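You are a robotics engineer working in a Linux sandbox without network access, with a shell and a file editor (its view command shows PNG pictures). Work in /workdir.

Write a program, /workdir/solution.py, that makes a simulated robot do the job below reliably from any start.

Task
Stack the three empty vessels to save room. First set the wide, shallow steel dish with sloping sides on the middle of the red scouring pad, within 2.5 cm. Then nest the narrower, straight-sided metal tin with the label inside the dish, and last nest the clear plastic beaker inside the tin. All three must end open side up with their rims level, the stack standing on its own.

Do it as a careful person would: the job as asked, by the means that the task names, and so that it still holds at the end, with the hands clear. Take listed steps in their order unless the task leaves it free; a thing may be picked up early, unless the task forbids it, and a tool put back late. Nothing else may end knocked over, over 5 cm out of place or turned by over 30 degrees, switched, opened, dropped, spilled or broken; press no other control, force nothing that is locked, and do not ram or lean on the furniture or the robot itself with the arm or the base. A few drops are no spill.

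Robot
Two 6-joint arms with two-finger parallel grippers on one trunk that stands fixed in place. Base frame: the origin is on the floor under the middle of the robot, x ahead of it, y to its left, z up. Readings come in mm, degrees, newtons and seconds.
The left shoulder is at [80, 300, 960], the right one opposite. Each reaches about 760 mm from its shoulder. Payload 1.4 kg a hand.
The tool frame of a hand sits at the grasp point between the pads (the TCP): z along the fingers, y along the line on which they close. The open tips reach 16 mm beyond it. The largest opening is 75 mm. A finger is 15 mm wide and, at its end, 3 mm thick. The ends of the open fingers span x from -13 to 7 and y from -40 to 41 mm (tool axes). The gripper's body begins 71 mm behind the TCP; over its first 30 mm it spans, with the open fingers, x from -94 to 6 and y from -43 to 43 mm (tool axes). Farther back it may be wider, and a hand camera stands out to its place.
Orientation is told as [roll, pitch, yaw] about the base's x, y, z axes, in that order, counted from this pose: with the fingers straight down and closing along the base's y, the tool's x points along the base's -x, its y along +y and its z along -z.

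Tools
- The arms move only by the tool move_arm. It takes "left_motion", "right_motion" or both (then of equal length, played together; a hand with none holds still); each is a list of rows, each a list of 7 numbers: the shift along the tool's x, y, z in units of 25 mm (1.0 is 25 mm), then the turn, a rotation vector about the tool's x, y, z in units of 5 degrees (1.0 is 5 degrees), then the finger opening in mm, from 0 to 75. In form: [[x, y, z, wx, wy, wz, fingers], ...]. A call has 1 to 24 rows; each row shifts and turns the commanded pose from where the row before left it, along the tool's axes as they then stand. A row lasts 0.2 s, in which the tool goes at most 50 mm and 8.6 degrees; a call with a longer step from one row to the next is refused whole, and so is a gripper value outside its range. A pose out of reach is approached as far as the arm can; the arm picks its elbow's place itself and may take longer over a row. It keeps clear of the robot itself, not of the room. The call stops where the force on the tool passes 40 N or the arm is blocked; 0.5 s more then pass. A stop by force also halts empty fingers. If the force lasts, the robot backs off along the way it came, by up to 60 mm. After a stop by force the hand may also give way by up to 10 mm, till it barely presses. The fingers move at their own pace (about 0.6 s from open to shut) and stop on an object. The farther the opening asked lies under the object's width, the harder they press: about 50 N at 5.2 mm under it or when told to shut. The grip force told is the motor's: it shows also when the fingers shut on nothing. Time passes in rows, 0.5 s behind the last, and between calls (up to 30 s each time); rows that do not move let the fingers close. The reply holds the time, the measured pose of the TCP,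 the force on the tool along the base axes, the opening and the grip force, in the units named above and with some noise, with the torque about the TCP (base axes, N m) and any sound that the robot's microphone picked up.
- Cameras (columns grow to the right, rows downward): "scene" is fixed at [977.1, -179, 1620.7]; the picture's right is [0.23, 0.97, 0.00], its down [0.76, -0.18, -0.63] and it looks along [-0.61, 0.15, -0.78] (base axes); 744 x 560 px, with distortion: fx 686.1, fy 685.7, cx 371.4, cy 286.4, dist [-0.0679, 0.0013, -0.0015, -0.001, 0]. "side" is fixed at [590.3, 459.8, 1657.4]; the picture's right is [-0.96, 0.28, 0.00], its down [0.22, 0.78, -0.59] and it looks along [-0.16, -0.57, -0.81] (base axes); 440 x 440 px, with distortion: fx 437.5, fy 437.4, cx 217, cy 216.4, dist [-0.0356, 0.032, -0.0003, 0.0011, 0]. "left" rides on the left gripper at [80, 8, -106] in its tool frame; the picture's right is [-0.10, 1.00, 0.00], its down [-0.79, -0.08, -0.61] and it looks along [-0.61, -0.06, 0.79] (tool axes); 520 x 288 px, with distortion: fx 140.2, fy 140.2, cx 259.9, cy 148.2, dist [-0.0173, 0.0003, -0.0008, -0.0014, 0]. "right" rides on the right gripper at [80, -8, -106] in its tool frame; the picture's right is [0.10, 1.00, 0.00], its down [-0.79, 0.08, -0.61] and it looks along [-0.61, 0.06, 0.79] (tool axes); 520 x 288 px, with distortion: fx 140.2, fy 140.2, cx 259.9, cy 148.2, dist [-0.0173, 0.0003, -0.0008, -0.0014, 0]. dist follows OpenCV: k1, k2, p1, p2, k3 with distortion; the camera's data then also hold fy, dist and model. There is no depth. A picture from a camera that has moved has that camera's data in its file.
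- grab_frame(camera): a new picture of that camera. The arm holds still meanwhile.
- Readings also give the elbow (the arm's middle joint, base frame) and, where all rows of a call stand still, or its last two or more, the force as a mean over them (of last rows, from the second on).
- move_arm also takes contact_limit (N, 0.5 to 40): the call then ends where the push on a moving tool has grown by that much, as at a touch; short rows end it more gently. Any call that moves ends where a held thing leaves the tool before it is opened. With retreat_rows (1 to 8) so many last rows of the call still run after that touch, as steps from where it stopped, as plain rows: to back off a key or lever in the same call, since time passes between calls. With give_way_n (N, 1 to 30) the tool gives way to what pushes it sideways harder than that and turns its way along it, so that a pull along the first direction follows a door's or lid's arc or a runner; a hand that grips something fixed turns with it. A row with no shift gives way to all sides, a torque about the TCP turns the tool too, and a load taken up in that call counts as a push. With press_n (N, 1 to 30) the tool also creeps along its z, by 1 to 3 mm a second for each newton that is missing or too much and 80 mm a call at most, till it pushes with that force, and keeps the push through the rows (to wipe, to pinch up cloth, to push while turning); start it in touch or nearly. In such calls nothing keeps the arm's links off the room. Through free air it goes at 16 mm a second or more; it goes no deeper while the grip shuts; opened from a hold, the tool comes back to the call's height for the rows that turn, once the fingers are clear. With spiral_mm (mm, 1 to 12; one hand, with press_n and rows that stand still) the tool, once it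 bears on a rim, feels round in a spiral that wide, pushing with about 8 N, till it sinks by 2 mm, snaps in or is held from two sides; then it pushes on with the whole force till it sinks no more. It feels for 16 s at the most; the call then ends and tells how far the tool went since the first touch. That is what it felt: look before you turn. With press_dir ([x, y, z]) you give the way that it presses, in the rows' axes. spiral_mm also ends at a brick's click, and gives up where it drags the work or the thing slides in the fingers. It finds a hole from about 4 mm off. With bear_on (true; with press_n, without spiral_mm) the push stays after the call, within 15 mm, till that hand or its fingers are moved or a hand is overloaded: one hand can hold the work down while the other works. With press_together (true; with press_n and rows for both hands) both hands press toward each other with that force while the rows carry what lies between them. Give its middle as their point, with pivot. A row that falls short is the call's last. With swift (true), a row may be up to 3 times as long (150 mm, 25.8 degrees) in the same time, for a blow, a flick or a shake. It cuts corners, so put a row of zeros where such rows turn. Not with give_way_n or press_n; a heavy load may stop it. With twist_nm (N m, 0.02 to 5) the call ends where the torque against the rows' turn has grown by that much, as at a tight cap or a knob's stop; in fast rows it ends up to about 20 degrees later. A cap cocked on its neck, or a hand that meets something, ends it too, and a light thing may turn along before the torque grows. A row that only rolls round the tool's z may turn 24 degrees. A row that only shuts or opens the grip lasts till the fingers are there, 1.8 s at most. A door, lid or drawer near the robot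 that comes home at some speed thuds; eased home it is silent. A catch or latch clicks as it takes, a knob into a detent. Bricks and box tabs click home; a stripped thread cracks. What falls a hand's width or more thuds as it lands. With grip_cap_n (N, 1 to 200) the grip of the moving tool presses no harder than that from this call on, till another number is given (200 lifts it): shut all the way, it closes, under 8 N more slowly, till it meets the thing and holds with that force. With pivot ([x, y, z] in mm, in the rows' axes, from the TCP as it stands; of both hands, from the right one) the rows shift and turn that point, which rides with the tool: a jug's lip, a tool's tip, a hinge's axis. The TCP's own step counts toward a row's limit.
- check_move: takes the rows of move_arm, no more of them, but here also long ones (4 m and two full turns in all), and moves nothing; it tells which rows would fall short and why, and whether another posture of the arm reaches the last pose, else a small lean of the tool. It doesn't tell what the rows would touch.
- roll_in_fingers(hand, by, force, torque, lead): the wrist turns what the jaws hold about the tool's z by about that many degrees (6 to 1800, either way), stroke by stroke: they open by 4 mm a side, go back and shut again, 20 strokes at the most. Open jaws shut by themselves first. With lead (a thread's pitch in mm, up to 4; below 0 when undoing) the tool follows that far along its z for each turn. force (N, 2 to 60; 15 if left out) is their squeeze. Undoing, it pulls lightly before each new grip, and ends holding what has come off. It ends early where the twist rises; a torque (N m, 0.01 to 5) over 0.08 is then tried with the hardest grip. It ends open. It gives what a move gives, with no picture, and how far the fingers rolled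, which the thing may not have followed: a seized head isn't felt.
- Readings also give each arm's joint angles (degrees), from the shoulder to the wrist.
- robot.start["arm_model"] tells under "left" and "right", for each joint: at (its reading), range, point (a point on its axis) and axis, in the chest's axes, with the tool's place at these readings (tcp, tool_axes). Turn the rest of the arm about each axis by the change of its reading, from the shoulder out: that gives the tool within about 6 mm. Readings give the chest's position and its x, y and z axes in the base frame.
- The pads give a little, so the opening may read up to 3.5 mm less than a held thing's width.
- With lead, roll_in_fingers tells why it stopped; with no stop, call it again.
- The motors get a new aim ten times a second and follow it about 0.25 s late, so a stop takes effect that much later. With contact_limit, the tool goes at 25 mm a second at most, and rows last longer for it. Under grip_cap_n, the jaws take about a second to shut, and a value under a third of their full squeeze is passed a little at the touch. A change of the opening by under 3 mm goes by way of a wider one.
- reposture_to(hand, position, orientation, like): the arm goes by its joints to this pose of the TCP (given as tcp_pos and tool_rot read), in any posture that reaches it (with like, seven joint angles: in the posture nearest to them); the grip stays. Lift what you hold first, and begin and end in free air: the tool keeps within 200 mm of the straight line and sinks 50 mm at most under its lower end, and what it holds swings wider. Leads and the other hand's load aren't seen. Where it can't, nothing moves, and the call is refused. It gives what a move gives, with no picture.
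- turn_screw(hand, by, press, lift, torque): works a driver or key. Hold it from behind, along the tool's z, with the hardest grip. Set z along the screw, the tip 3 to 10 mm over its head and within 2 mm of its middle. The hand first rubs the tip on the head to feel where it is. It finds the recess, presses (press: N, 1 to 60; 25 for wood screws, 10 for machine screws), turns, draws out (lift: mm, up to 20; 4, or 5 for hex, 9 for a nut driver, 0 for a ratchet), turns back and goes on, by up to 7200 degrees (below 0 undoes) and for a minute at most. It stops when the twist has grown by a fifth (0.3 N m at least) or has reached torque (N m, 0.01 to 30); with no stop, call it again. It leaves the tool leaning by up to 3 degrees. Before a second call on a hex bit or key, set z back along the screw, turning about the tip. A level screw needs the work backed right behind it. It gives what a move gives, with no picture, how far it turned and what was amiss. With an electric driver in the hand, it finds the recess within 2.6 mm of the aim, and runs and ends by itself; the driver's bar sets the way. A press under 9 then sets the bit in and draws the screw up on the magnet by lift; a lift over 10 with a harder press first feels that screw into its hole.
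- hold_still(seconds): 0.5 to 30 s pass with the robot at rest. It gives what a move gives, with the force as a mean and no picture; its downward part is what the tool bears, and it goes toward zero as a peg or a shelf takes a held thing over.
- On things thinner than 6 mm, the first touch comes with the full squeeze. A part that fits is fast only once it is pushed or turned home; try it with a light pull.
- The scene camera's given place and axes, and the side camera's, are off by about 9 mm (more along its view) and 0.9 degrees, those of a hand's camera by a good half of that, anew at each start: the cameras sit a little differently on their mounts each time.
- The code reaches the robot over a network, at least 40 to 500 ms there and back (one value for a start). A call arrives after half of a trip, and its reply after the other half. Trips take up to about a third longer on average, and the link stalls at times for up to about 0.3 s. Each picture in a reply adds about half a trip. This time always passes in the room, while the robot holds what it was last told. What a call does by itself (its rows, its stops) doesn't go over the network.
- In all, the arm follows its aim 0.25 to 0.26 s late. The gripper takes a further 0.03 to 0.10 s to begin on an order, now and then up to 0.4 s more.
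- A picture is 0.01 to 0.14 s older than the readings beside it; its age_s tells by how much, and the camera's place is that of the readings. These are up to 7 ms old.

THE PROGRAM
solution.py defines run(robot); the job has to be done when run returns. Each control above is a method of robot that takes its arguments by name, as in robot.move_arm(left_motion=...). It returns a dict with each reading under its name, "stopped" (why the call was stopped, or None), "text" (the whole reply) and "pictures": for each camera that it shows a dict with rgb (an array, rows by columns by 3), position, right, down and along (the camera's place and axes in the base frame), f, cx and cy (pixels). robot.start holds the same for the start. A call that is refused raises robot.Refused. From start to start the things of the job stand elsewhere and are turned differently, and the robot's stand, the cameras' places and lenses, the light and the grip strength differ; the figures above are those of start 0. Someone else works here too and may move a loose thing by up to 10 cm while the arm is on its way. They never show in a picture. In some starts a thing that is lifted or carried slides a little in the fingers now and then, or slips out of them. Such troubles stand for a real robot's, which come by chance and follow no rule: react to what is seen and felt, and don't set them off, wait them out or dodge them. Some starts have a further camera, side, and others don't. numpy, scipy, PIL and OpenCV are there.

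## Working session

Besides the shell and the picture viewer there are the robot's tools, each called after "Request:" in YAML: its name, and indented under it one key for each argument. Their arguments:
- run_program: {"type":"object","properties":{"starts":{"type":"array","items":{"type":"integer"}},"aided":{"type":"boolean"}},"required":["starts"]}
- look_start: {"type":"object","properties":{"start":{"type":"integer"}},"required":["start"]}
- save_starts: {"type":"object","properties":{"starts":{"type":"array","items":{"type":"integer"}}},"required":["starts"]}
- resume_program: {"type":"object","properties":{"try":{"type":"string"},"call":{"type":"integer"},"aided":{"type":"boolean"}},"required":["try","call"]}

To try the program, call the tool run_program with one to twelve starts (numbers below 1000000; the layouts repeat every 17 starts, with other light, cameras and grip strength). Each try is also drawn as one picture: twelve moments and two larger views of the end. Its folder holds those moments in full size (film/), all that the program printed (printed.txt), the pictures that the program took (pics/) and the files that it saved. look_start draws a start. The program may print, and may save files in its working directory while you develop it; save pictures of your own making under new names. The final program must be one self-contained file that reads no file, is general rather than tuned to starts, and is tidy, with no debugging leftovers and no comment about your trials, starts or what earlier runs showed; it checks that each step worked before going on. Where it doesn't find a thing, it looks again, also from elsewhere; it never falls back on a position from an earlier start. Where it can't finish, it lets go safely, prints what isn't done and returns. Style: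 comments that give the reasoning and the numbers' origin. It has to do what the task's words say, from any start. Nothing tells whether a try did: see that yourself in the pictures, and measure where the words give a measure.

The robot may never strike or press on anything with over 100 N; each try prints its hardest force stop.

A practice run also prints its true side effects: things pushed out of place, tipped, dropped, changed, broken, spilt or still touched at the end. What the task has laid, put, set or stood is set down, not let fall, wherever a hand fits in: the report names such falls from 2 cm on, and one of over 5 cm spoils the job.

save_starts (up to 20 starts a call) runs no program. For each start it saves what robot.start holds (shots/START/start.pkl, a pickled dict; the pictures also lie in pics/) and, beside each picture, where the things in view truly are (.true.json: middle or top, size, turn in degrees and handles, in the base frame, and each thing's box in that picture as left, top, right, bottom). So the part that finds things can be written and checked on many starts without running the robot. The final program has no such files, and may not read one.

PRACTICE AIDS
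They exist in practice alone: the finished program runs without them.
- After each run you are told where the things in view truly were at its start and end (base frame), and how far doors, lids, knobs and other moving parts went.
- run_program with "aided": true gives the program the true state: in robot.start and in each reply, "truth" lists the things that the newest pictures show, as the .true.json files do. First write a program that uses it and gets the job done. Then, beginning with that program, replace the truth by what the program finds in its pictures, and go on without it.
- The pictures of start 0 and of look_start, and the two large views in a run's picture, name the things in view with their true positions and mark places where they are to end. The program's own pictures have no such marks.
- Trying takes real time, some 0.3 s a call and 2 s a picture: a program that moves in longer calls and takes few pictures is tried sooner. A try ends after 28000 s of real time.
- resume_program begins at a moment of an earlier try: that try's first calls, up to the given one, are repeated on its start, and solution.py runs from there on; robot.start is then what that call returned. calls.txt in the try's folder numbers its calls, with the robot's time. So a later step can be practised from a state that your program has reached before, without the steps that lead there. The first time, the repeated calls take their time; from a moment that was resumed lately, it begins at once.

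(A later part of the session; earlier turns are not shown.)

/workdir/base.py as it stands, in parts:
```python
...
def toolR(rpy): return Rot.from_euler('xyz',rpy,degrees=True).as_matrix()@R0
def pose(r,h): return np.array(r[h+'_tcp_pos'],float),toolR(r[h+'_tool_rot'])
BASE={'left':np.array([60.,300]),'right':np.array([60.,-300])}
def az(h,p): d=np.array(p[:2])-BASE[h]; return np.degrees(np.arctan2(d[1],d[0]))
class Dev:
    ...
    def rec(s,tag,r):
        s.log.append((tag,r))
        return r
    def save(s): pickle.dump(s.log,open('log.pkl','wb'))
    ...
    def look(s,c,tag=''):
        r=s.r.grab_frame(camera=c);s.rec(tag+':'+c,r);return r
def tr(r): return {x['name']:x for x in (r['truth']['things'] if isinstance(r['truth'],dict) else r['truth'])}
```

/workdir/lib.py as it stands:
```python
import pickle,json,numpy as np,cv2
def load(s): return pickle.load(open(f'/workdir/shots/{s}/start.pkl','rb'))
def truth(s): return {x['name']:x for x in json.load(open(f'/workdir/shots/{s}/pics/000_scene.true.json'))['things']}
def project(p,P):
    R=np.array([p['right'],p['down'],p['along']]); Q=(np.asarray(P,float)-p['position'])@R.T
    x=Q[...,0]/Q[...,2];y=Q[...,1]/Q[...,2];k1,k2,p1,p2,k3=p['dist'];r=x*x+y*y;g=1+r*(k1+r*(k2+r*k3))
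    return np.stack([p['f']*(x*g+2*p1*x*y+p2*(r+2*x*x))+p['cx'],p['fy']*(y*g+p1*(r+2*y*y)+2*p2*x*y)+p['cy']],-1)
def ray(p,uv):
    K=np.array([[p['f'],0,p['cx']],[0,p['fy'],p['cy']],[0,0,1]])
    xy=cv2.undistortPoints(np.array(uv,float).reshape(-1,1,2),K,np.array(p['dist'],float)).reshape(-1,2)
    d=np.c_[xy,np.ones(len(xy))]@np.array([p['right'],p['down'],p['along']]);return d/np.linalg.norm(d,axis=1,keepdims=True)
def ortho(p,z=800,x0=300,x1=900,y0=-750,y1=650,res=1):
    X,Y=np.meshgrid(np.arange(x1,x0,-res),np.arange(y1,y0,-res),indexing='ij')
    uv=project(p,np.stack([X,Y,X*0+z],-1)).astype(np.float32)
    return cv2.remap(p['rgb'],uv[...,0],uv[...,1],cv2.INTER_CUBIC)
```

View /workdir/pics/h.png

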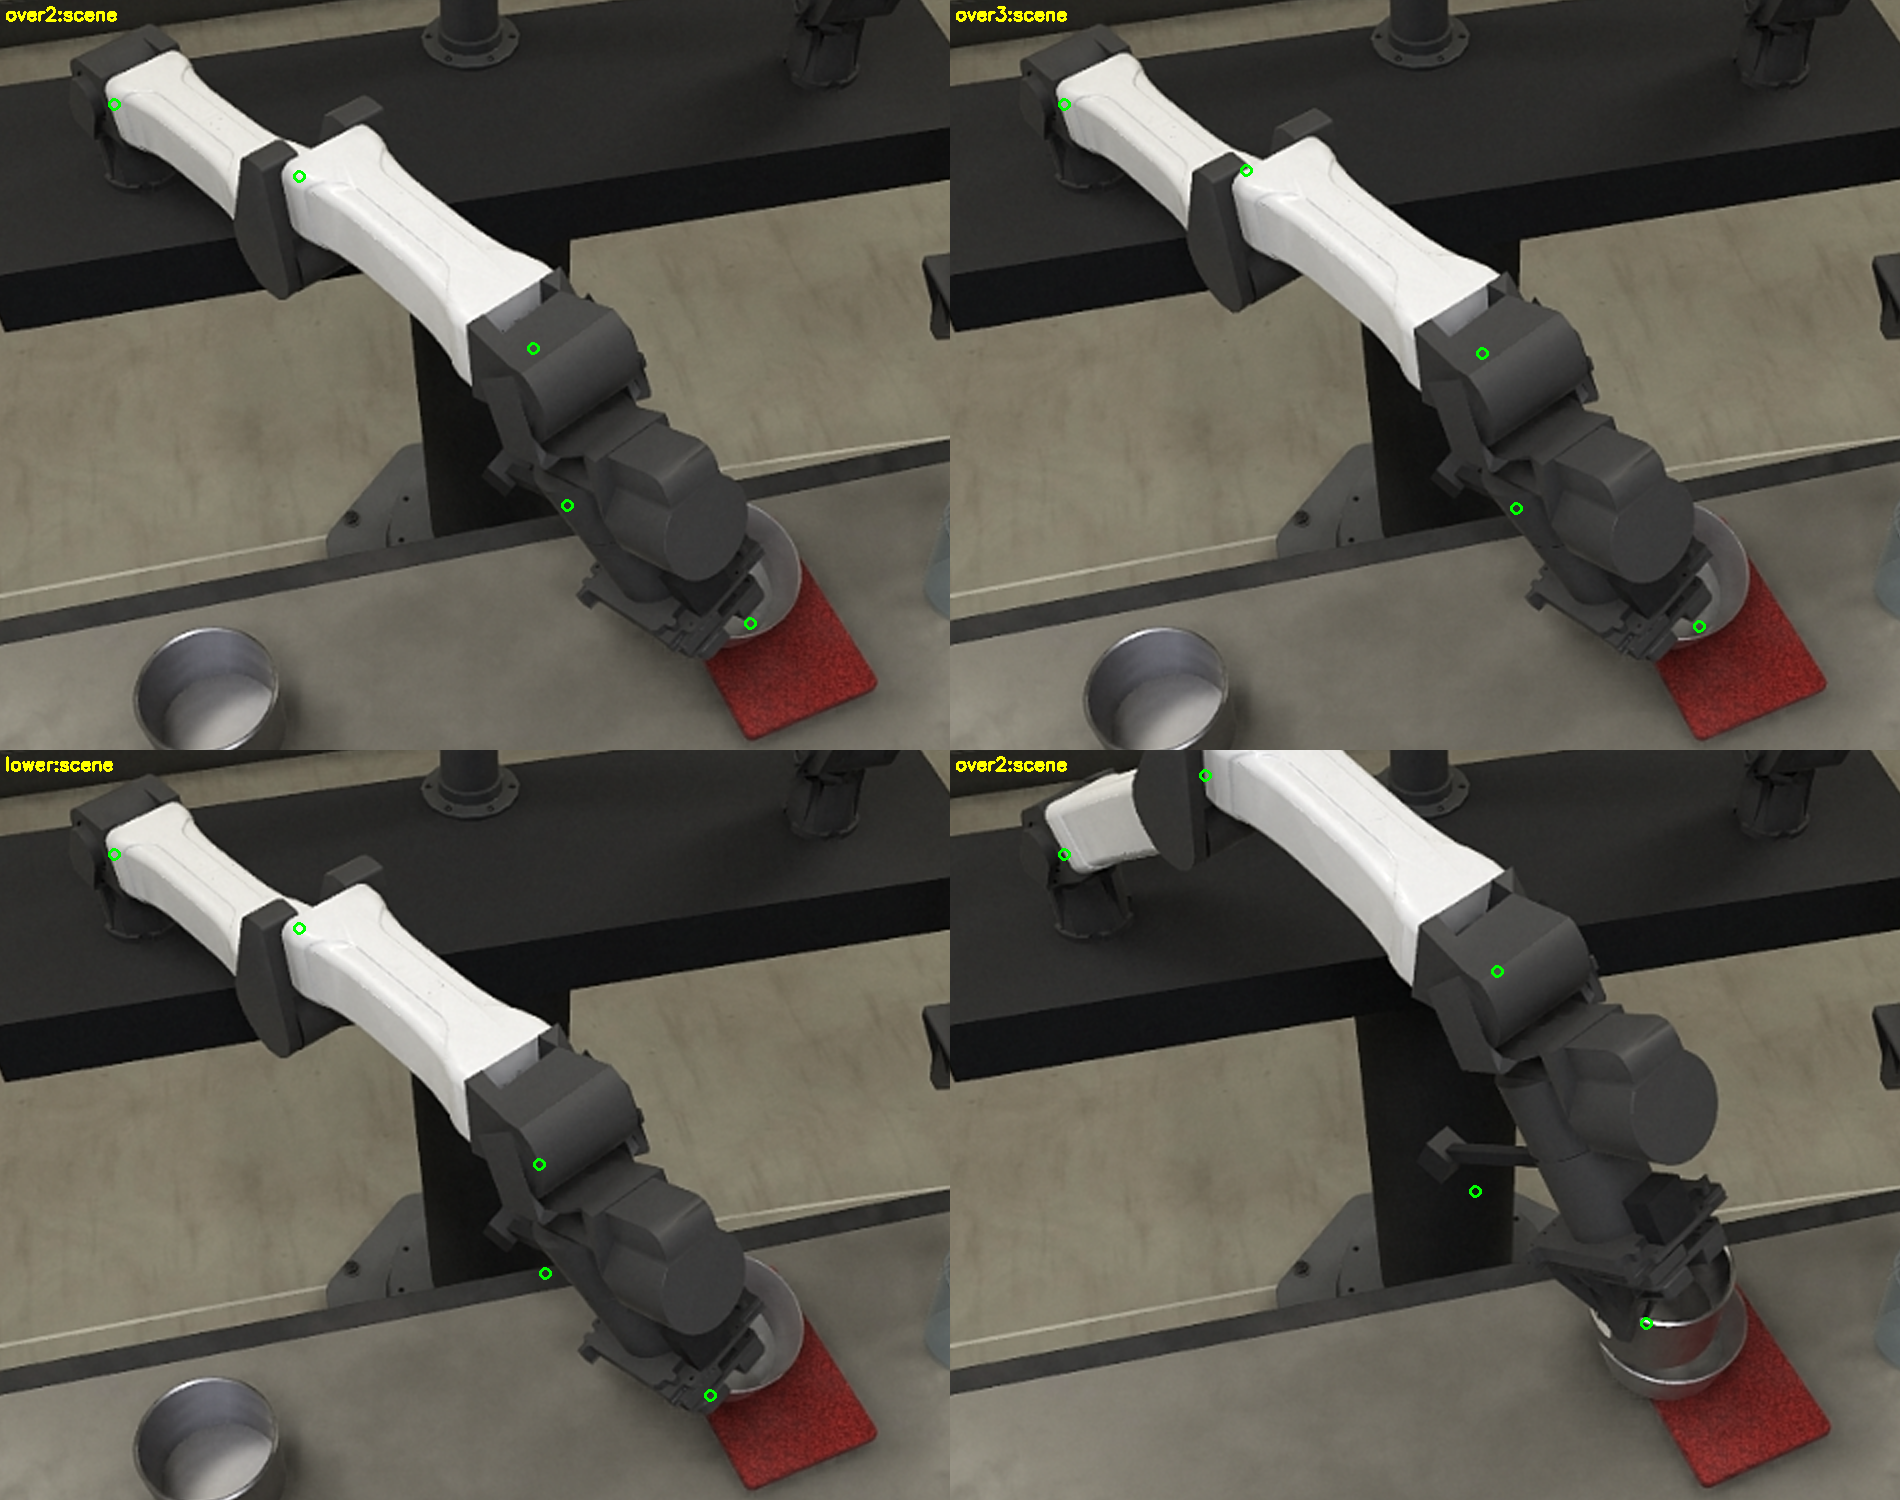

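```bash
cd /workdir; cat > exp2.py <<'E'
class Dev2(Dev):
    def __init__(s,robot):
        Dev.__init__(s,robot); s.cmd={h:pose(robot.start,h) for h in BASE}
    def cgo(s,h,p,R,grip=None,step=25,tag='',still=0,**kw):
        p0,Ra=s.cmd[h]
        if grip is not None: s.grip[h]=grip
        rv=Rot.from_matrix(Ra.T@R).as_rotvec()
        n=int(max(1,np.ceil(np.linalg.norm(p-p0)/step),np.ceil(np.degrees(np.linalg.norm(rv))/6)))
        rows=[];Rk=Ra
        for k in range(n):
            rows.append([*(Rk.T@(p-p0)/n/25),*(np.degrees(rv)/n/5),s.grip[h]]);Rk=Rk@Rot.from_rotvec(rv/n).as_matrix()
        rows+=[[0]*6+[s.grip[h]]]*still
        rows=[[float(x) for x in r] for r in rows]
        for i in range(0,len(rows),24):
            s.last=s.r.move_arm(**{h+'_motion':rows[i:i+24]},**kw)
        s.cmd[h]=(np.array(p,float),R)
        r=dict(s.last);r['cmd']=s.cmd[h];s.rec(tag,r)
        if r['stopped']: print(tag,r['stopped'])
    def conv(s,h,p,R,tag,n=3,**kw):
        for k in range(n):
            q,Rq=pose(s.last,h);c,Rc=s.cmd[h]
            s.cgo(h,c+p-q,R@Rq.T@Rc,tag=tag,**kw)
def run(robot):
    d=Dev2(robot);T=tr(robot.start);h='right';d.rec('start',robot.start)
    rng=np.random.default_rng(0)
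    try:
        c=np.array(T['scrap tin']['centre']);c[2]=855;side=-1
        def P(c,th=40):
            a=az(h,c);Rz=Rot.from_euler('z',a,degrees=True).as_matrix()
            return c+Rz@[0,side*43,-7],Rz@toolR([0,-th,0]),Rz[:,0]
        g,R,f=P(c)
        p0,Rs=pose(d.last,h)
        d.cgo(h,np.array([*p0[:2],960]),Rs,tag='up')
        d.cgo(h,g-60*f+[0,0,90],R,grip=40,tag='hover');d.look(h,'hover')
        d.conv(h,g+[0,0,40],R,'pre',2);d.conv(h,g,R,'down',3,step=10)
        d.cgo(h,*d.cmd[h],grip=0,tag='shut')
        d.cgo(h,g+[0,0,110],R,tag='lift');d.look('scene')
        def at(r,a,z): return np.array([60+r*np.cos(np.radians(a)),-300+r*np.sin(np.radians(a)),z])
        for a in (25,40):
          for r in (450,500,540,570,590,605,615,622,628,633,615,570):
            g,R,f=P(at(r,a,935));g[2]=925 if r<600 else 925-(r-600)*.3
            d.cgo(h,g,R,tag=f'r{r}',still=2)
        for k in range(40):
            g,R,f=P(at(rng.uniform(450,570),rng.uniform(0,40),rng.uniform(940,980)),rng.uniform(37,43))
            d.cgo(h,g,R,tag='rand',step=rng.choice([10,30]))
            if k%4==0:
                d.cgo(h,g,R,tag='still',still=2)
        g,R,f=P(at(540,20,990))
        d.cgo(h,g,R,tag='top')
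        for k in range(1,13): d.cgo(h,g-[0,0,4*k],R,tag='dn')
        for k in range(11,-1,-1): d.cgo(h,g-[0,0,4*k],R,tag='up')
        g,R,f=P(c)
        d.cgo(h,g+[0,0,80],R,tag='back')
        for k in range(1,24): d.cgo(h,g+[0,0,80-5*k],R,tag='set')
    finally: d.save()
E
cat base.py exp2.py > solution.py
```

```text
(no output)
```

Request:
run_program:
  starts: [0,7]
  aided: true

```text
start 0: the program ran to its end; ended at 204 s after 137 calls; force stops 2, the hardest at 40 N; side effects: scrap tin is still touched; picture: runs/004_start0/film.png
truly, at the start (base frame, mm): weighing dish middle [501.0, -82.0, 820.0], turned 2.0 degrees; scouring pad middle [564.0, 78.0, 805.0], turned -170.0 degrees; scrap tin middle [558.0, -290.0, 828.0], turned -41.0 degrees; degreaser beaker middle [570.0, 225.0, 843.0], turned -91.0 degrees; nail brush middle [639.0, 370.0, 817.0], turned -90.0 degrees; jaws drawer middle [652.0, 235.0, 687.0], slid to 0.0 (shut 0.0, open 420.0); green start button middle [736.0, -385.0, 850.0], slid to -0.0 (shut 0.0, open 4.0); black stop button middle [736.0, -435.0, 850.0], slid to -0.0 (shut 0.0, open 4.0); blue count clear button middle [736.0, -485.0, 850.0], slid to -0.0 (shut 0.0, open 4.0); cell light switch middle [732.0, -556.0, 852.0], turned to 90.0 degrees (shut 0.0, open 90.0); collets drawer middle [652.0, 235.0, 557.0], slid to 0.0 (shut 0.0, open 420.0); console emergency stop middle [719.0, -600.0, 935.0], slid to 0.0 (shut 0.0, open 8.0)
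truly, at the end (base frame, mm): weighing dish middle [502.0, -133.0, 820.0], turned 1.0 degrees; scouring pad middle [564.0, 78.0, 805.0], turned -170.0 degrees; scrap tin middle [539.0, -302.0, 828.0], turned -43.0 degrees; degreaser beaker middle [570.0, 225.0, 843.0], turned -91.0 degrees; green start button middle [736.0, -385.0, 850.0], slid to -0.0 (shut 0.0, open 4.0); black stop button middle [736.0, -435.0, 850.0], slid to -0.0 (shut 0.0, open 4.0); blue count clear button middle [736.0, -485.0, 850.0], slid to -0.0 (shut 0.0, open 4.0); nail brush middle [639.0, 370.0, 817.0], turned -90.0 degrees; cell light switch middle [732.0, -556.0, 852.0], turned to 90.0 degrees (shut 0.0, open 90.0); console emergency stop middle [719.0, -600.0, 935.0], slid to 0.0 (shut 0.0, open 8.0); jaws drawer middle [652.0, 235.0, 687.0], slid to 0.0 (shut 0.0, open 420.0); main switch middle [732.0, -631.0, 852.0], turned to 90.0 degrees (shut 0.0, open 90.0); collets drawer middle [652.0, 235.0, 557.0], slid to 0.0 (shut 0.0, open 420.0); narrow cupboard door middle [463.0, -212.0, 426.0], turned to 0.0 degrees (shut 0.0, open 100.0)
truly, parts that move: jaws drawer slides from 0 (shut) to 420 (open) mm: 0 at the start, 0 to 0 on the way, 0 at the end; green start button slides from 0 (shut) to 4 (open) mm: -0 at the start, -0 to -0 on the way, -0 at the end; black stop button slides from 0 (shut) to 4 (open) mm: -0 at the start, -0 to -0 on the way, -0 at the end; blue count clear button slides from 0 (shut) to 4 (open) mm: -0 at the start, -0 to -0 on the way, -0 at the end; cell light switch turns from 0 (shut) to 90 (open) degrees: 90 at the start, 90 to 90 on the way, 90 at the end; collets drawer slides from 0 (shut) to 420 (open) mm: 0 at the start, 0 to 0 on the way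, 0 at the end; console emergency stop slides from 0 (shut) to 8 (open) mm: 0 at the start, 0 to 0 on the way, 0 at the end; main switch turns from 0 (shut) to 90 (open) degrees: 90 at the start, 90 to 90 on the way, 90 at the end
r628 stopped in row 3 (right hand): the force on the tool passed its limit at 40 N (the readings are from after the stop); the commanded pose is now the measured one
r633 stopped in row 3 (right hand): the force on the tool passed its limit at 40 N (the readings are from after the stop); the commanded pose is now the measured one

start 7: the program ran to its end; ended at 196 s after 137 calls; force stops 1, the hardest at 40 N; side effects: none; picture: runs/004_start7/film.png
truly, at the start (base frame, mm): weighing dish middle [574.0, -141.0, 820.0], turned 45.0 degrees; scouring pad middle [551.0, 84.0, 805.0], turned 45.0 degrees; scrap tin middle [553.0, -304.0, 828.0], turned 7.0 degrees; degreaser beaker middle [647.0, 226.0, 843.0], turned 161.0 degrees; nail brush middle [575.0, 338.0, 817.0], turned -90.0 degrees; jaws drawer middle [652.0, 285.0, 687.0], slid to 0.0 (shut 0.0, open 420.0); green start button middle [736.0, -335.0, 850.0], slid to -0.0 (shut 0.0, open 4.0); black stop button middle [736.0, -385.0, 850.0], slid to -0.0 (shut 0.0, open 4.0); blue count clear button middle [736.0, -435.0, 850.0], slid to -0.0 (shut 0.0, open 4.0); cell light switch middle [732.0, -506.0, 852.0], turned to 90.0 degrees (shut 0.0, open 90.0); console emergency stop middle [719.0, -550.0, 935.0], slid to 0.0 (shut 0.0, open 8.0); collets drawer middle [652.0, 285.0, 557.0], slid to 0.0 (shut 0.0, open 420.0); main switch middle [732.0, -581.0, 852.0], turned to 90.0 degrees (shut 0.0, open 90.0)
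truly, at the end (base frame, mm): weighing dish middle [574.0, -141.0, 820.0], turned 45.0 degrees; scouring pad middle [551.0, 84.0, 805.0], turned 45.0 degrees; scrap tin middle [616.0, -252.0, 828.0], turned 10.0 degrees; degreaser beaker middle [647.0, 226.0, 843.0], turned 161.0 degrees; nail brush middle [575.0, 338.0, 817.0], turned -90.0 degrees; green start button middle [736.0, -335.0, 850.0], slid to -0.0 (shut 0.0, open 4.0); black stop button middle [736.0, -385.0, 850.0], slid to -0.0 (shut 0.0, open 4.0); blue count clear button middle [736.0, -435.0, 850.0], slid to -0.0 (shut 0.0, open 4.0); cell light switch middle [732.0, -506.0, 852.0], turned to 90.0 degrees (shut 0.0, open 90.0); console emergency stop middle [719.0, -550.0, 935.0], slid to 0.0 (shut 0.0, open 8.0); main switch middle [732.0, -581.0, 852.0], turned to 90.0 degrees (shut 0.0, open 90.0); jaws drawer middle [652.0, 285.0, 687.0], slid to 0.0 (shut 0.0, open 420.0); collets drawer middle [652.0, 285.0, 557.0], slid to 0.0 (shut 0.0, open 420.0); console cupboard door middle [463.0, -483.0, 426.0], turned to 0.0 degrees (shut 0.0, open 100.0); narrow cupboard door middle [463.0, -162.0, 426.0], turned to 0.0 degrees (shut 0.0, open 100.0)
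truly, parts that move: jaws drawer slides from 0 (shut) to 420 (open) mm: 0 at the start, 0 to 0 on the way, 0 at the end; green start button slides from 0 (shut) to 4 (open) mm: -0 at the start, -0 to -0 on the way, -0 at the end; black stop button slides from 0 (shut) to 4 (open) mm: -0 at the start, -0 to -0 on the way, -0 at the end; blue count clear button slides from 0 (shut) to 4 (open) mm: -0 at the start, -0 to -0 on the way, -0 at the end; cell light switch turns from 0 (shut) to 90 (open) degrees: 90 at the start, 90 to 90 on the way, 90 at the end; console emergency stop slides from 0 (shut) to 8 (open) mm: 0 at the start, 0 to 0 on the way, 0 at the end; collets drawer slides from 0 (shut) to 420 (open) mm: 0 at the start, 0 to 0 on the way, 0 at the end; main switch turns from 0 (shut) to 90 (open) degrees: 90 at the start, 90 to 90 on the way, 90 at the end
r633 stopped in row 2 (right hand): the force on the tool passed its limit at 40 N (the readings are from after the stop); the commanded pose is now the measured one
```

```bash
cd /workdir; cat > kin.py <<'E'
import numpy as np
from scipy.spatial.transform import Rotation as Rot
def fk(m,q):
    R=np.eye(3);t=np.zeros(3);ax=[];pt=[]
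    for j in range(7):
        a=np.array(m['axis'][j]);p=np.array(m['point'][j])
        ax.append(R@a);pt.append(R@p+t)
        if j==2: continue
        Rj=Rot.from_rotvec(a/np.linalg.norm(a)*np.radians(q[j]-m['at'][j])).as_matrix()
        t=t+R@(p-Rj@p);R=R@Rj
    p=R@m['tcp']+t;ax=np.array(ax);J=np.r_[np.cross(ax,p-np.array(pt)).T,ax.T]
    return p+[0,0,960],R@np.array(m['tool_axes']).T,J
def ik(m,p,R,q):
    q=np.array(q,float)
    for k in range(30):
        a,A,J=fk(m,q);e=np.r_[p-a,Rot.from_matrix(R@A.T).as_rotvec()]
        W=np.diag([1,1,1,200,200,200.]);q+=np.clip(np.degrees(np.linalg.lstsq(W@J,W@e,rcond=1e-4)[0]),-10,10)
    return q
E
python3 -c "
import pickle,numpy as np
np.set_printoptions(suppress=True,linewidth=200,precision=1)
from base import *
from kin import *
L=pickle.load(open('runs/004_start0/log.pkl','rb'))
m=L[0][1]['arm_model']['right'];n=0
for tag,r in L:
    if 'cmd' not in r: continue
    if tag in('rand','still'):
        n+=1
        if n>10: continue
    p,R=pose(r,'right');q=np.array(r['right_joint angles']);qc=ik(m,*r['cmd'],q)
    t=tr(r).get('scrap tin')
    print('%-5s'%tag,p-r['cmd'][0],'q3 %.0f'%q[3],'dq',(q-qc)[[0,1,3,4,5,6]],'tin',R.T@(t['centre']-p),t['tilt'],'z %.0f'%p[2],'Fz',r['right_contact_force'][2])
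"
```

```text
up    [-1.1 -0.2 -5.2] q3 80 dq [-0.   0.6  0.5 -0.3  0.   0.1] tin [-160.6   13.9  125.9] 0 z 955 Fz -0.8
hover [ 0.2 -0.  -2.8] q3 106 dq [ 0.1  0.8 -0.8  0.8  0.2  0.1] tin [ 21.3  43.2 120.8] 0 z 935 Fz 1.8
pre   [-3.6 -1.4  1.1] q3 99 dq [-0.2 -0.7  0.7  0.2 -0.2 -0.2] tin [38.6 44.3 51.1] 0 z 892 Fz 0.1
pre   [-1.  -1.7  2.9] q3 97 dq [-0.3 -0.7  0.6 -0.3 -0.5 -0.3] tin [42.1 43.3 45.4] 0 z 890 Fz -0.9
down  [ 1.8 -1.1  7. ] q3 100 dq [-0.2 -0.7 -0.3  0.3 -0.2 -0.1] tin [17.9 42.5 16.3] 0 z 852 Fz 0.8
down  [ 2.5 -0.7  7.8] q3 101 dq [-0.  -0.8 -0.4  0.3  0.1  0.3] tin [14.  42.6 15.4] 0 z 849 Fz 2.4
down  [ 2.  -0.3  6.8] q3 101 dq [ 0.1 -0.6 -0.4  0.4  0.3  0.1] tin [11.7 42.7 14.8] 0 z 847 Fz 2.6
shut  [ 2.7 -0.6  7.2] q3 101 dq [-0.  -0.6 -0.4  0.1  0.3  0.1] tin [12.6 42.  14.6] 0 z 847 Fz 2.6
lift  [ -4.6  -0.1 -15.8] q3 87 dq [0.  1.2 1.  0.1 0.2 0. ] tin [13.4 43.1 16.5] 2 z 942 Fz -5.4
r450  [-2.5 -2.7 -9.5] q3 106 dq [-0.2  1.2 -0.1  0.8  0.1  0.1] tin [15.6 34.  14. ] 2 z 916 Fz -0.4
r500  [-2.8 -2.8 -1.8] q3 92 dq [-0.2 -0.4  0.9  0.  -0.2 -0.4] tin [15.7 33.3 13.1] 1 z 923 Fz -1.6
r540  [-2.3 -3.4 -0.6] q3 78 dq [-0.2 -0.6  1.  -0.1 -0.2 -0.4] tin [15.5 33.8 13.6] 0 z 924 Fz -2.5
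r570  [-1.7 -3.4 -0.1] q3 66 dq [-0.3 -0.6  1.  -0.3 -0.2 -0.4] tin [16.  33.1 13.8] 0 z 925 Fz -2.0
r590  [-1.2 -3.4 -2. ] q3 55 dq [-0.2 -0.4  1.1 -0.4 -0.1 -0.4] tin [16.9 33.8 14.5] 1 z 923 Fz -2.6
r605  [-1.7 -3.6 -3.8] q3 46 dq [-0.3 -0.4  1.3 -0.4 -0.2 -0.4] tin [17.7 33.3 13.5] 1 z 920 Fz -3.1
r615  [-1.5 -3.3 -2. ] q3 38 dq [-0.3 -0.6  1.4 -0.4 -0.2 -0.4] tin [19.4 33.4 13.1] 1 z 918 Fz -3.2
r622  [-1.3 -3.4  0.8] q3 30 dq [-0.3 -1.1  2.  -0.6 -0.2 -0.5] tin [35.7 34.8 17.3] 2 z 919 Fz -4.1
r628  [-17.5  -9.6 -38.7] q3 26 dq [-0.3 -3.8 13.8 -3.8 -0.3 -0.5] tin [40.1 35.9 15.4] 8 z 878 Fz -2.7
r633  [-29.6 -13.8 -50.6] q3 27 dq [-0.3  7.4  3.5  7.3 -0.5 -0.3] tin [35.5 35.6 16. ] 8 z 864 Fz 1.3
r615  [-38.3 -16.3 -75.6] q3 42 dq [-0.3  3.1  6.4  3.6 -0.4 -0.2] tin [-15.4  33.7  -3.8] 5 z 845 Fz -0.9
r570  [-27.4 -11.4 -42.8] q3 66 dq [-0.1  2.5  1.7  5.2 -0.1 -0.4] tin [-19.4  34.7   0.6] 2 z 882 Fz 0.7
r450  [-26.9 -17.4 -27.1] q3 106 dq [-0.6  1.8  0.1  7.8 -1.3  0.4] tin [15.5 28.8 11.9] 7 z 898 Fz -0.9
r500  [-28.1 -16.9 -27.6] q3 93 dq [-0.4  0.6  2.   5.7 -1.8  0.5] tin [14.6 28.5 11.8] 6 z 897 Fz -1.7
r540  [-27.7 -16.3 -32.5] q3 80 dq [-0.4  0.6  3.   4.5 -2.   0.5] tin [14.9 28.2 11.8] 6 z 892 Fz -0.8
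r570  [-27.7 -17.  -36.1] q3 69 dq [-0.4  0.4  4.2  3.6 -2.1  0.5] tin [15.5 29.2 12. ] 6 z 889 Fz -1.9
r590  [-27.7 -17.1 -39.6] q3 60 dq [-0.4  0.1  5.5  2.7 -2.1  0.5] tin [15.7 28.1 12.4] 6 z 885 Fz -2.7
r605  [-27.8 -17.  -41.3] q3 51 dq [-0.5 -0.6  7.1  1.6 -2.1  0.5] tin [16.2 28.6 13. ] 6 z 882 Fz -2.5
r615  [-28.4 -16.7 -43.4] q3 46 dq [-0.4 -1.5  9.4  0.4 -2.2  0.6] tin [16.7 28.  12.6] 6 z 877 Fz -2.1
r622  [-28.  -17.1 -43.4] q3 40 dq [-0.4 -2.9 12.3 -1.1 -2.2  0.5] tin [17.7 28.4 13. ] 6 z 875 Fz -1.5
r628  [-29.5 -17.4 -46.7] q3 35 dq [ -0.4 -10.   27.8  -9.3  -2.2   0.7] tin [18.6 28.7 12.4] 6 z 870 Fz -3.0
r633  [-27.9 -15.9 -41.4] q3 29 dq [-0.3  5.4  6.4  6.2 -2.2  0.7] tin [22.2 29.6 10.9] 5 z 874 Fz -1.1
r615  [-32.9 -18.8 -59.9] q3 44 dq [-0.3  0.9  7.8  2.2 -2.1  0.8] tin [-4.2 29.1  2.5] 5 z 861 Fz -0.4
r570  [-28.4 -12.6 -42.7] q3 67 dq [ 0.1  2.1  2.5  4.5 -1.8  1.1] tin [16.2 31.2 13.5] 7 z 882 Fz 0.1
rand  [-27.1 -12.1 -30.3] q3 77 dq [-0.4  1.8  1.1  5.6  1.9 -1.7] tin [ 9.7 41.5 13.1] 9 z 904 Fz -2.9
still [-27.  -12.2 -30.2] q3 77 dq [-0.4  1.7  1.1  5.6  1.8 -1.8] tin [ 8.9 41.4 13.6] 9 z 904 Fz -2.1
rand  [-23.5 -14.5 -38.8] q3 64 dq [-0.5  1.9  1.8  5.   0.4 -0.8] tin [12.1 34.3 13. ] 6 z 923 Fz -2.7
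rand  [-28.3 -17.8 -51. ] q3 73 dq [-0.3  2.8  2.4  5.2 -0.4  0.1] tin [15.2 32.4 13.9] 6 z 882 Fz -0.6
rand  [-22.1  -9.7 -31.6] q3 70 dq [-0.2  2.7 -0.6  6.3  1.9 -2.3] tin [10.1 42.8 14.2] 6 z 936 Fz -3.6
rand  [-26.1 -15.4 -34. ] q3 90 dq [-0.7  3.1 -0.4  7.3  0.9 -1.5] tin [10.4 36.8 13.6] 9 z 900 Fz -0.6
still [-26.5 -14.9 -34.4] q3 90 dq [-0.7  3.2 -0.3  7.3  1.  -1.5] tin [ 9.9 36.2 13.3] 9 z 900 Fz -1.5
rand  [-27.1 -15.5 -35.5] q3 84 dq [-0.5  1.8  1.2  6.5  0.1 -0.9] tin [12.1 33.9 13.6] 4 z 913 Fz 0.7
rand  [-23.1 -14.9 -39. ] q3 63 dq [-0.6  1.8  2.2  4.7 -0.5 -0.7] tin [13.  32.8 13.6] 5 z 920 Fz -3.4
rand  [-22.8 -14.9 -31.3] q3 94 dq [-0.7  3.2 -0.9  7.6 -0.1 -0.5] tin [12.5 33.6 12.8] 8 z 923 Fz -0.2
top   [-19.6  -9.8 -35.5] q3 65 dq [-0.1  3.  -0.2  5.9  0.7 -1.1] tin [11.2 37.8 13.4] 6 z 948 Fz -2.4
dn    [-19.   -9.5 -31.6] q3 65 dq [-0.1  3.  -1.2  6.6  0.7 -1.1] tin [11.  37.4 13.4] 5 z 947 Fz 0.0
dn    [-20.7 -10.2 -34.8] q3 66 dq [-0.2  3.2 -0.9  6.7  0.7 -1.1] tin [11.  37.2 13.2] 6 z 940 Fz 1.5
dn    [-21.8 -10.3 -36.7] q3 67 dq [-0.2  3.2 -0.7  6.7  0.7 -1.1] tin [11.5 37.3 14.3] 6 z 934 Fz 0.7
dn    [-21.7 -10.7 -38.9] q3 69 dq [-0.2  3.3 -0.3  6.4  0.7 -1.1] tin [12.1 38.  13.7] 6 z 928 Fz 0.7
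dn    [-22.3 -10.9 -39.1] q3 70 dq [-0.2  3.3 -0.3  6.4  0.7 -1.1] tin [11.5 38.  13.8] 6 z 924 Fz 0.0
dn    [-23.3 -11.4 -40.4] q3 71 dq [-0.2  3.4 -0.1  6.4  0.7 -1.1] tin [11.4 37.5 13.5] 7 z 919 Fz 0.6
dn    [-23.1 -11.4 -40. ] q3 72 dq [-0.2  3.4 -0.1  6.4  0.7 -1.1] tin [11.8 37.6 13.7] 7 z 915 Fz -0.4
dn    [-24.5 -11.4 -41.7] q3 73 dq [-0.2  3.3  0.1  6.2  0.7 -1.1] tin [11.6 37.5 14.2] 7 z 909 Fz -0.1
dn    [-24.8 -11.6 -42.1] q3 74 dq [-0.2  3.3  0.3  6.2  0.7 -1.1] tin [11.9 37.9 13.6] 7 z 905 Fz -0.3
dn    [-25.4 -12.1 -42.4] q3 74 dq [-0.2  3.3  0.4  6.1  0.7 -1.1] tin [11.1 38.2 13.7] 7 z 901 Fz 0.5
dn    [-25.8 -11.8 -42.6] q3 76 dq [-0.2  3.2  0.7  5.9  0.7 -1.1] tin [12.1 38.1 14.1] 7 z 896 Fz -1.0
dn    [-26.8 -11.1 -42.6] q3 76 dq [-0.1  3.1  0.7  5.9  0.8 -1.1] tin [11.4 37.1 14.5] 7 z 892 Fz -0.3
up    [-28.3 -12.4 -47.2] q3 76 dq [-0.2  3.2  1.6  5.3  0.7 -1.1] tin [11.4 37.5 13.8] 7 z 892 Fz -1.9
up    [-27.3 -11.8 -47.7] q3 76 dq [-0.1  3.3  1.6  5.2  0.7 -1.1] tin [11.9 37.  14.1] 7 z 895 Fz -4.6
up    [-26.1 -12.  -47.2] q3 75 dq [-0.2  3.3  1.5  5.1  0.7 -1.1] tin [11.9 38.2 14.6] 7 z 900 Fz -2.5
up    [-24.9 -11.4 -45.8] q3 74 dq [-0.2  3.3  1.1  5.2  0.7 -1.1] tin [11.2 37.3 14.3] 7 z 905 Fz -1.1
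up    [-24.8 -11.5 -46.1] q3 73 dq [-0.2  3.4  1.2  5.4  0.7 -1.1] tin [11.1 37.5 14.1] 7 z 909 Fz -2.4
up    [-24.4 -11.3 -45.6] q3 72 dq [-0.2  3.3  1.1  5.4  0.7 -1.1] tin [11.8 37.4 14.2] 7 z 913 Fz -3.6
up    [-23.5 -10.8 -44.5] q3 71 dq [-0.1  3.3  0.9  5.5  0.7 -1.1] tin [11.3 36.9 13.5] 7 z 918 Fz -3.9
up    [-22.4 -10.8 -42.1] q3 70 dq [-0.2  3.2  0.6  5.6  0.7 -1.1] tin [11.7 37.  13.6] 6 z 925 Fz -2.9
up    [-21.7 -10.9 -40.4] q3 68 dq [-0.2  3.2  0.3  5.7  0.7 -1.1] tin [11.  37.9 13.7] 6 z 931 Fz -3.2
up    [-20.4 -10.6 -38.5] q3 67 dq [-0.2  3.2 -0.   5.7  0.7 -1.1] tin [11.3 37.7 13.3] 6 z 936 Fz -3.2
up    [-20.2  -9.8 -37.4] q3 66 dq [-0.1  3.  -0.   5.8  0.8 -1.1] tin [11.5 36.7 14.5] 6 z 942 Fz -2.8
up    [-19.4 -10.  -36.2] q3 65 dq [-0.2  3.  -0.1  5.7  0.7 -1.1] tin [11.7 37.2 13.4] 6 z 947 Fz -2.6
back  [-26.7 -10.9 -31.6] q3 90 dq [-0.5  3.  -0.9  7.2  2.5 -2.8] tin [ 9.6 44.8 14.5] 7 z 896 Fz 0.3
set   [-27.2 -11.  -30.6] q3 91 dq [-0.5  2.7 -0.7  7.2  2.6 -2.8] tin [ 9.2 44.9 14.7] 7 z 892 Fz -0.9
set   [-27.7 -11.  -29. ] q3 92 dq [-0.5  2.5 -0.7  7.3  2.6 -2.8] tin [ 9.9 45.  14.9] 6 z 889 Fz -0.6
set   [-28.5 -11.2 -27.5] q3 93 dq [-0.5  2.2 -0.6  7.3  2.6 -2.8] tin [ 9.  45.1 14.8] 6 z 886 Fz 0.2
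set   [-28.8 -11.6 -26.3] q3 94 dq [-0.5  1.9 -0.3  7.2  2.6 -2.9] tin [ 9.7 44.6 14.6] 6 z 882 Fz -0.2
set   [-30.3 -12.1 -25.2] q3 95 dq [-0.6  1.6 -0.1  7.3  2.6 -2.9] tin [ 9.4 45.1 14.9] 6 z 878 Fz -0.8
set   [-29.5 -12.3 -22.9] q3 96 dq [-0.6  1.2 -0.2  7.2  2.6 -3. ] tin [ 9.  44.2 14.3] 6 z 875 Fz 1.3
set   [-30.5 -13.  -21.2] q3 96 dq [-0.7  1.   0.1  7.2  2.5 -3. ] tin [ 9.3 45.  14.9] 6 z 872 Fz -0.4
set   [-30.2 -13.  -19.1] q3 97 dq [-0.7  0.6  0.3  7.   2.5 -3. ] tin [ 9.2 45.  13.8] 5 z 869 Fz 0.8
set   [-31.1 -13.5 -18.4] q3 98 dq [-0.8  0.3  0.7  6.8  2.5 -3.1] tin [ 9.7 44.5 14.3] 5 z 865 Fz 1.2
set   [-31.6 -13.8 -17.1] q3 99 dq [-0.8  0.   0.6  7.   2.5 -3.1] tin [ 8.8 44.8 14. ] 5 z 861 Fz 1.5
set   [-31.9 -13.7 -17.5] q3 99 dq [-0.8  0.   0.7  6.9  2.5 -3.1] tin [ 8.4 44.6 13.8] 5 z 856 Fz 1.7
set   [-33.6 -14.4 -17.5] q3 100 dq [-0.9 -0.2  1.1  6.9  2.5 -3.2] tin [ 9.1 45.4 14.5] 5 z 850 Fz 1.3
set   [-30.3 -14.6 -13.3] q3 101 dq [-0.9 -0.5  0.9  6.5  2.4 -3.3] tin [ 8.3 45.5 14. ] 5 z 850 Fz 2.7
set   [-27.9 -14.9  -9. ] q3 101 dq [-1.  -0.9  0.8  6.3  2.2 -3.3] tin [ 9.  45.8 14. ] 4 z 849 Fz 3.8
set   [-25.8 -14.6  -4.8] q3 102 dq [-1.1 -1.4  0.8  6.   1.9 -3.3] tin [ 8.1 45.4 13.9] 3 z 848 Fz 4.0
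set   [-24.  -14.   -0.7] q3 102 dq [-1.1 -1.9  0.9  5.5  1.5 -3.3] tin [ 8.1 45.8 14.1] 2 z 847 Fz 5.1
set   [-22.4 -13.8   3. ] q3 102 dq [-1.2 -2.2  0.7  5.8  1.1 -3.2] tin [ 7.8 45.4 14.3] 1 z 846 Fz 7.2
set   [-20.8 -14.    6.8] q3 102 dq [-1.4 -2.7  0.6  5.7  0.5 -3.1] tin [ 7.9 45.5 13.2] 1 z 845 Fz 8.1
set   [-20.3 -13.2  11. ] q3 103 dq [-1.4 -3.1  0.5  6.1  0.2 -3.1] tin [ 7.2 44.6 13. ] 0 z 844 Fz 10.2
set   [-19.9 -13.1  15.4] q3 103 dq [-1.5 -3.7  0.2  6.8  0.1 -3.1] tin [ 7.1 44.5 12.3] 0 z 843 Fz 14.1
set   [-19.8 -13.6  19.9] q3 103 dq [-1.5 -4.2 -0.   7.6  0.1 -3.1] tin [ 6.9 45.  11.9] 0 z 843 Fz 15.0
set   [-20.  -13.7  24.5] q3 103 dq [-1.5 -4.9 -0.   8.1  0.1 -3.1] tin [ 6.6 45.1 11.6] 0 z 842 Fz 19.2
set   [-20.1 -14.2  29.2] q3 104 dq [-1.6 -5.7  0.1  8.4  0.  -3.2] tin [ 6.4 45.5 11.4] 1 z 842 Fz 21.0
```

```bash
cd /workdir; mkdir -p src; cat > src/vis0.py <<'E'
from dataclasses import dataclass, replace
import cv2
import numpy as np
from scipy.spatial.transform import Rotation

UP = np.array([0.0, 0.0, 1.0])
COUNTER = 800.0

def unit(v):
    return v / (np.linalg.norm(v, axis=-1, keepdims=True) + 1e-12)

def turn(rotvec):
    return Rotation.from_rotvec(rotvec).as_matrix()

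@dataclass(frozen=True)
class Shape:
    name: str
    top: float
    foot: float
    height: float
    wall: float
    floor: float

DISH = Shape("dish", 51.0, 41.0, 40.5, 1.6, 39.0)
TIN = Shape("tin", 44.0, 43.0, 55.0, 3.0, 40.0)
BEAKER = Shape("beaker", 30.0, 26.5, 85.0, 1.2, 25.0)

class View:
    def __init__(self, picture):
        self.position = np.array(picture["position"], float)
        self.axes = np.array([picture[k] for k in ("right", "down", "along")], float)
        self.focal = np.array([picture["f"], picture.get("fy", picture["f"])])
        self.middle = np.array([picture["cx"], picture["cy"]])
        self.dist = np.array(picture.get("dist", np.zeros(5)), float)
        self.rgb=picture["rgb"]
        rgb = np.log(picture["rgb"].astype(np.float32) + 20)
        r, g, b = cv2.split(rgb)
        self.colour = cv2.merge([cv2.GaussianBlur((r + g + b) / 3, (0, 0), 0.6),
                                 cv2.GaussianBlur(1.5 * ((g + b) / 2 - r), (0, 0), 1.0)])
        gx = cv2.Sobel(self.colour, cv2.CV_32F, 1, 0, scale=1 / 8)
        gy = cv2.Sobel(self.colour, cv2.CV_32F, 0, 1, scale=1 / 8)
        xx, yy, xy = (cv2.GaussianBlur((a * b).sum(2), (0, 0), 0.8) for a, b in ((gx, gx), (gy, gy), (gx, gy)))
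        self.noise = float(np.sqrt(np.percentile(xx + yy, 25)))
        total = xx + yy + (EPS * self.noise) ** 2
        self.grain = cv2.merge([(xx - yy) / total, 2 * xy / total])
        self.size = np.array(rgb.shape[1::-1])

    def project(self, points):
        q = (points - self.position) @ self.axes.T
        depth = np.maximum(q[..., 2], 1.0)
        x, y = np.clip(q[..., 0] / depth, -3, 3), np.clip(q[..., 1] / depth, -3, 3)
        k1, k2, p1, p2, k3 = self.dist
        r = np.minimum(x * x + y * y,6)
        gain = 1 + r * (k1 + r * (k2 + r * k3))
        return np.stack([x * gain + 2 * p1 * x * y + p2 * (r + 2 * x * x),
                         y * gain + 2 * p2 * x * y + p1 * (r + 2 * y * y)], -1) * self.focal + self.middle

    def inside(self, px):
        return ((px > 2) & (px < self.size - 3)).all(-1)

    def sample(self, image, px):
        flat = px.reshape(-1, px.shape[-2], 2).astype(np.float32)
        out=[cv2.remap(image, flat[i:i+30000], None, cv2.INTER_LINEAR, borderMode=cv2.BORDER_REPLICATE) for i in range(0,len(flat),30000)]
        return np.concatenate(out).reshape(*px.shape[:-1], -1)
EPS=2.5
def outline(shape, rim, axis, eye, n=1):
    """points, tangents, visible, part"""
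    rim = np.asarray(rim)[..., None, :]
    to_eye = eye - rim
    high = (to_eye @ axis)[..., None]
    flat = to_eye - high * axis
    near = unit(flat); side = np.cross(axis, near)
    slope = (shape.top - shape.foot) / shape.height
    far = np.linalg.norm(flat, axis=-1, keepdims=True)
    half = np.arccos(np.clip((shape.top + slope * high) / far, -1, 1))
    def ring(angle, radius, depth):
        c, s = np.cos(angle), np.sin(angle)
        return rim + radius * (c * near + s * side) - depth * axis, c * side - s * near
    def spread(count):
        return ((np.arange(count) + 0.5) / count * 2 - 1)[:, None]
    parts = []
    a = np.pi * spread(32 * n)
    p, t = ring(a, shape.top - shape.wall / 2, 0.5)
    parts.append((p, t, (high > 0) | (np.abs(a) < half)))
    p, t = ring(half * spread(14 * n), shape.foot, shape.height - 1)
    parts.append((p, t, (half > 0.3) & (a[:14 * n] < 9)))
    for sign in (-1, 1):
        depth = shape.height * (0.5 + 0.45 * spread(6 * n))
        p, t = ring(sign * half, shape.top - slope * depth, depth)
        parts.append((p, np.broadcast_to(unit(p[..., -1:, :] - p[..., :1, :]), p.shape), (half > 0.3) & (depth > 0)))
    depth = shape.height - 2
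    p, t = ring(np.pi * spread(16 * n), shape.floor, depth)
    mouth = p + (eye - p) * depth / np.maximum(high + depth, 1)
    parts.append((p, t, (high > 0) & (np.linalg.norm(mouth - rim, axis=-1, keepdims=True) < shape.top - shape.wall - 3)))
    kind=np.concatenate([np.full(x[0].shape[-2],i) for i,x in enumerate(parts)])
    p, t, v = (np.concatenate(x, -2) for x in zip(*parts))
    return p, t, v[..., 0], kind

def contour(view, points, tangents):
    px = view.project(points)
    along = view.project(points + tangents) - px
    return px, unit(along)[..., ::-1] * [1, -1], np.linalg.norm(along,axis=-1)

def agreement(view, px, normal):
    g = view.sample(view.grain, px)
    return g[..., 0] * (normal[..., 0] ** 2 - normal[..., 1] ** 2) + g[..., 1] * 2 * normal[..., 0] * normal[..., 1]

def scan(view, shape, xs, ys, z=COUNTER):
    X, Y = np.meshgrid(xs, ys, indexing="ij")
    rim = np.stack([X, Y, np.full_like(X, z + shape.height)], -1).reshape(-1, 3)
    p, t, v, kind = outline(shape, rim, UP, view.position)
    px, normal, _ = contour(view, p, t)
    w = v & view.inside(px)
    a=agreement(view, px, normal)*w
    return (a.sum(-1) / v.sum(-1)).reshape(X.shape)
E
cat > t_scan.py <<'E'
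import sys,os,time;sys.path.insert(0,'src')
from vis0 import *
from lib import load,truth
NM={'dish':'weighing dish','tin':'scrap tin','beaker':'degreaser beaker'}
xs=np.arange(390,790,4.);ys=np.arange(-620,620,4.)
for s in sorted(int(x) for x in os.listdir('shots'))[:24]:
    d=load(s);T=truth(s);line='%5d'%s
    for cam in('scene','side'):
        v=View(d['pictures'][cam]);t0=time.time();line+=' | n%.4f'%v.noise
        for sh in(DISH,TIN,BEAKER):
            S=scan(v,sh,xs,ys);c=T[NM[sh.name]]['centre']
            D=np.hypot(xs[:,None]-c[0],ys[None]-c[1])
            a=np.where(D<45,S,-1);i=np.unravel_index(a.argmax(),a.shape)
            line+=' %.2f/%.2f%s(%2.0f)'%(a.max(),S[D>=45].max(),'!' if a.max()<S[D>=45].max() else ' ',D[i])
    print(line,'%.1f'%(time.time()-t0),flush=True)
E
python3 t_scan.py
```

```text
    0 | n0.0064 0.84/0.58 (19) 0.83/0.52 (20) 0.73/0.40 (16) | n0.0082 0.74/0.59 (13) 0.88/0.65 (13) 0.63/0.55 (12) 2.5
    1 | n0.0084 0.75/0.48 (14) 0.90/0.51 (14) 0.82/0.49 (14) | n0.0063 0.79/0.70 ( 1) 0.76/0.58 ( 1) 0.55/0.46 ( 3) 2.2
    2 | n0.0075 0.68/0.51 (18) 0.84/0.52 (18) 0.68/0.59 (10) | n0.0069 0.79/0.70 ( 9) 0.74/0.53 ( 6) 0.68/0.46 (10) 2.4
    3 | n0.0063 0.75/0.65 ( 9) 0.93/0.56 (13) 0.75/0.54 ( 8) | n0.0105 0.53/0.63!(12) 0.65/0.39 (10) 0.55/0.48 (15) 2.5
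    4 | n0.0071 0.90/0.68 (11) 0.87/0.62 (11) 0.67/0.52 ( 7) | n0.0085 0.62/0.53 (12) 0.85/0.44 (17) 0.64/0.47 ( 2) 2.5
    5 | n0.0076 0.70/0.65 (21) 0.88/0.42 (25) 0.56/0.45 (16) | n0.0078 0.70/0.46 (12) 0.80/0.44 (15) 0.53/0.46 ( 6) 3.0
    6 | n0.0081 0.69/0.53 ( 6) 0.75/0.57 (11) 0.65/0.47 ( 4) | n0.0083 0.68/0.53 ( 6) 0.59/0.60!( 5) 0.59/0.48 (10) 2.4
    7 | n0.0101 0.65/0.47 ( 9) 0.88/0.44 (14) 0.52/0.49 ( 2) | n0.0096 0.78/0.56 (10) 0.76/0.52 ( 8) 0.65/0.42 (10) 2.5
    8 | n0.0081 0.75/0.46 (32) 0.67/0.58 (34) 0.48/0.57!(23) | n0.0108 0.70/0.47 ( 4) 0.70/0.38 ( 2) 0.62/0.46 ( 6) 3.0
    9 | n0.0088 0.71/0.54 (16) 0.70/0.48 (15) 0.54/0.46 (15) | n0.0062 0.77/0.69 ( 6) 0.93/0.58 ( 2) 0.78/0.56 ( 1) 2.5
   10 | n0.0069 0.76/0.53 (16) 0.79/0.41 (17) 0.71/0.44 (16) | n0.0089 0.61/0.53 (12) 0.74/0.57 (15) 0.65/0.52 (13) 2.4
   11 | n0.0090 0.68/0.50 ( 9) 0.85/0.42 (12) 0.64/0.40 ( 4) | n0.0045 0.61/0.58 (27) 0.85/0.40 (19) 0.72/0.57 (18) 2.7
   12 | n0.0081 0.72/0.48 (13) 0.83/0.42 (11) 0.71/0.44 ( 8) | n0.0068 0.87/0.63 ( 7) 0.77/0.67 ( 5) 0.71/0.55 ( 6) 2.7
   13 | n0.0086 0.74/0.53 (25) 0.88/0.53 (27) 0.54/0.49 (20) | n0.0080 0.78/0.63 ( 9) 0.60/0.57 ( 8) 0.62/0.40 ( 6) 2.4
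   14 | n0.0070 0.74/0.48 (19) 0.87/0.51 (17) 0.74/0.46 (22) | n0.0091 0.51/0.66!(10) 0.79/0.53 (11) 0.61/0.48 ( 9) 2.7
   15 | n0.0053 0.92/0.66 ( 6) 0.64/0.58 ( 7) 0.71/0.47 ( 3) | n0.0093 0.70/0.47 (12) 0.78/0.59 (15) 0.79/0.44 (15) 2.5
   16 | n0.0058 0.78/0.64 (12) 0.75/0.49 (11) 0.73/0.45 ( 6) | n0.0125 0.65/0.40 ( 6) 0.65/0.37 ( 4) 0.47/0.44 ( 6) 2.6
   17 | n0.0056 0.85/0.51 (29) 0.78/0.58 (27) 0.75/0.45 (29) | n0.0087 0.69/0.53 (19) 0.89/0.57 (25) 0.65/0.55 (14) 2.8
   18 | n0.0053 0.81/0.61 (12) 0.82/0.48 (12) 0.62/0.39 (15) | n0.0067 0.77/0.61 (17) 0.92/0.50 (21) 0.74/0.49 (15) 3.1
   19 | n0.0113 0.79/0.47 ( 5) 0.64/0.45 ( 8) 0.57/0.40 ( 3) | n0.0098 0.73/0.45 (17) 0.45/0.53!(12) 0.61/0.56 (15) 3.1
   20 | n0.0076 0.70/0.62 (34) 0.89/0.61 (35) 0.64/0.51 (30) | n0.0074 0.80/0.54 ( 8) 0.81/0.49 ( 7) 0.62/0.44 ( 8) 2.4
   21 | n0.0102 0.57/0.52 (31) 0.81/0.67 (39) 0.50/0.36 (29) | n0.0105 0.71/0.39 ( 4) 0.34/0.48!( 4) 0.53/0.40 (11) 2.4
   22 | n0.0101 0.67/0.65 ( 9) 0.83/0.55 ( 9) 0.48/0.55!( 9) | n0.0097 0.86/0.68 ( 4) 0.77/0.58 ( 5) 0.60/0.52 ( 4) 2.5
   23 | n0.0062 0.83/0.54 (15) 0.77/0.60 (21) 0.78/0.46 (17) | n0.0067 0.90/0.68 ( 8) 0.84/0.70 ( 8) 0.66/0.56 ( 5) 2.2
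```

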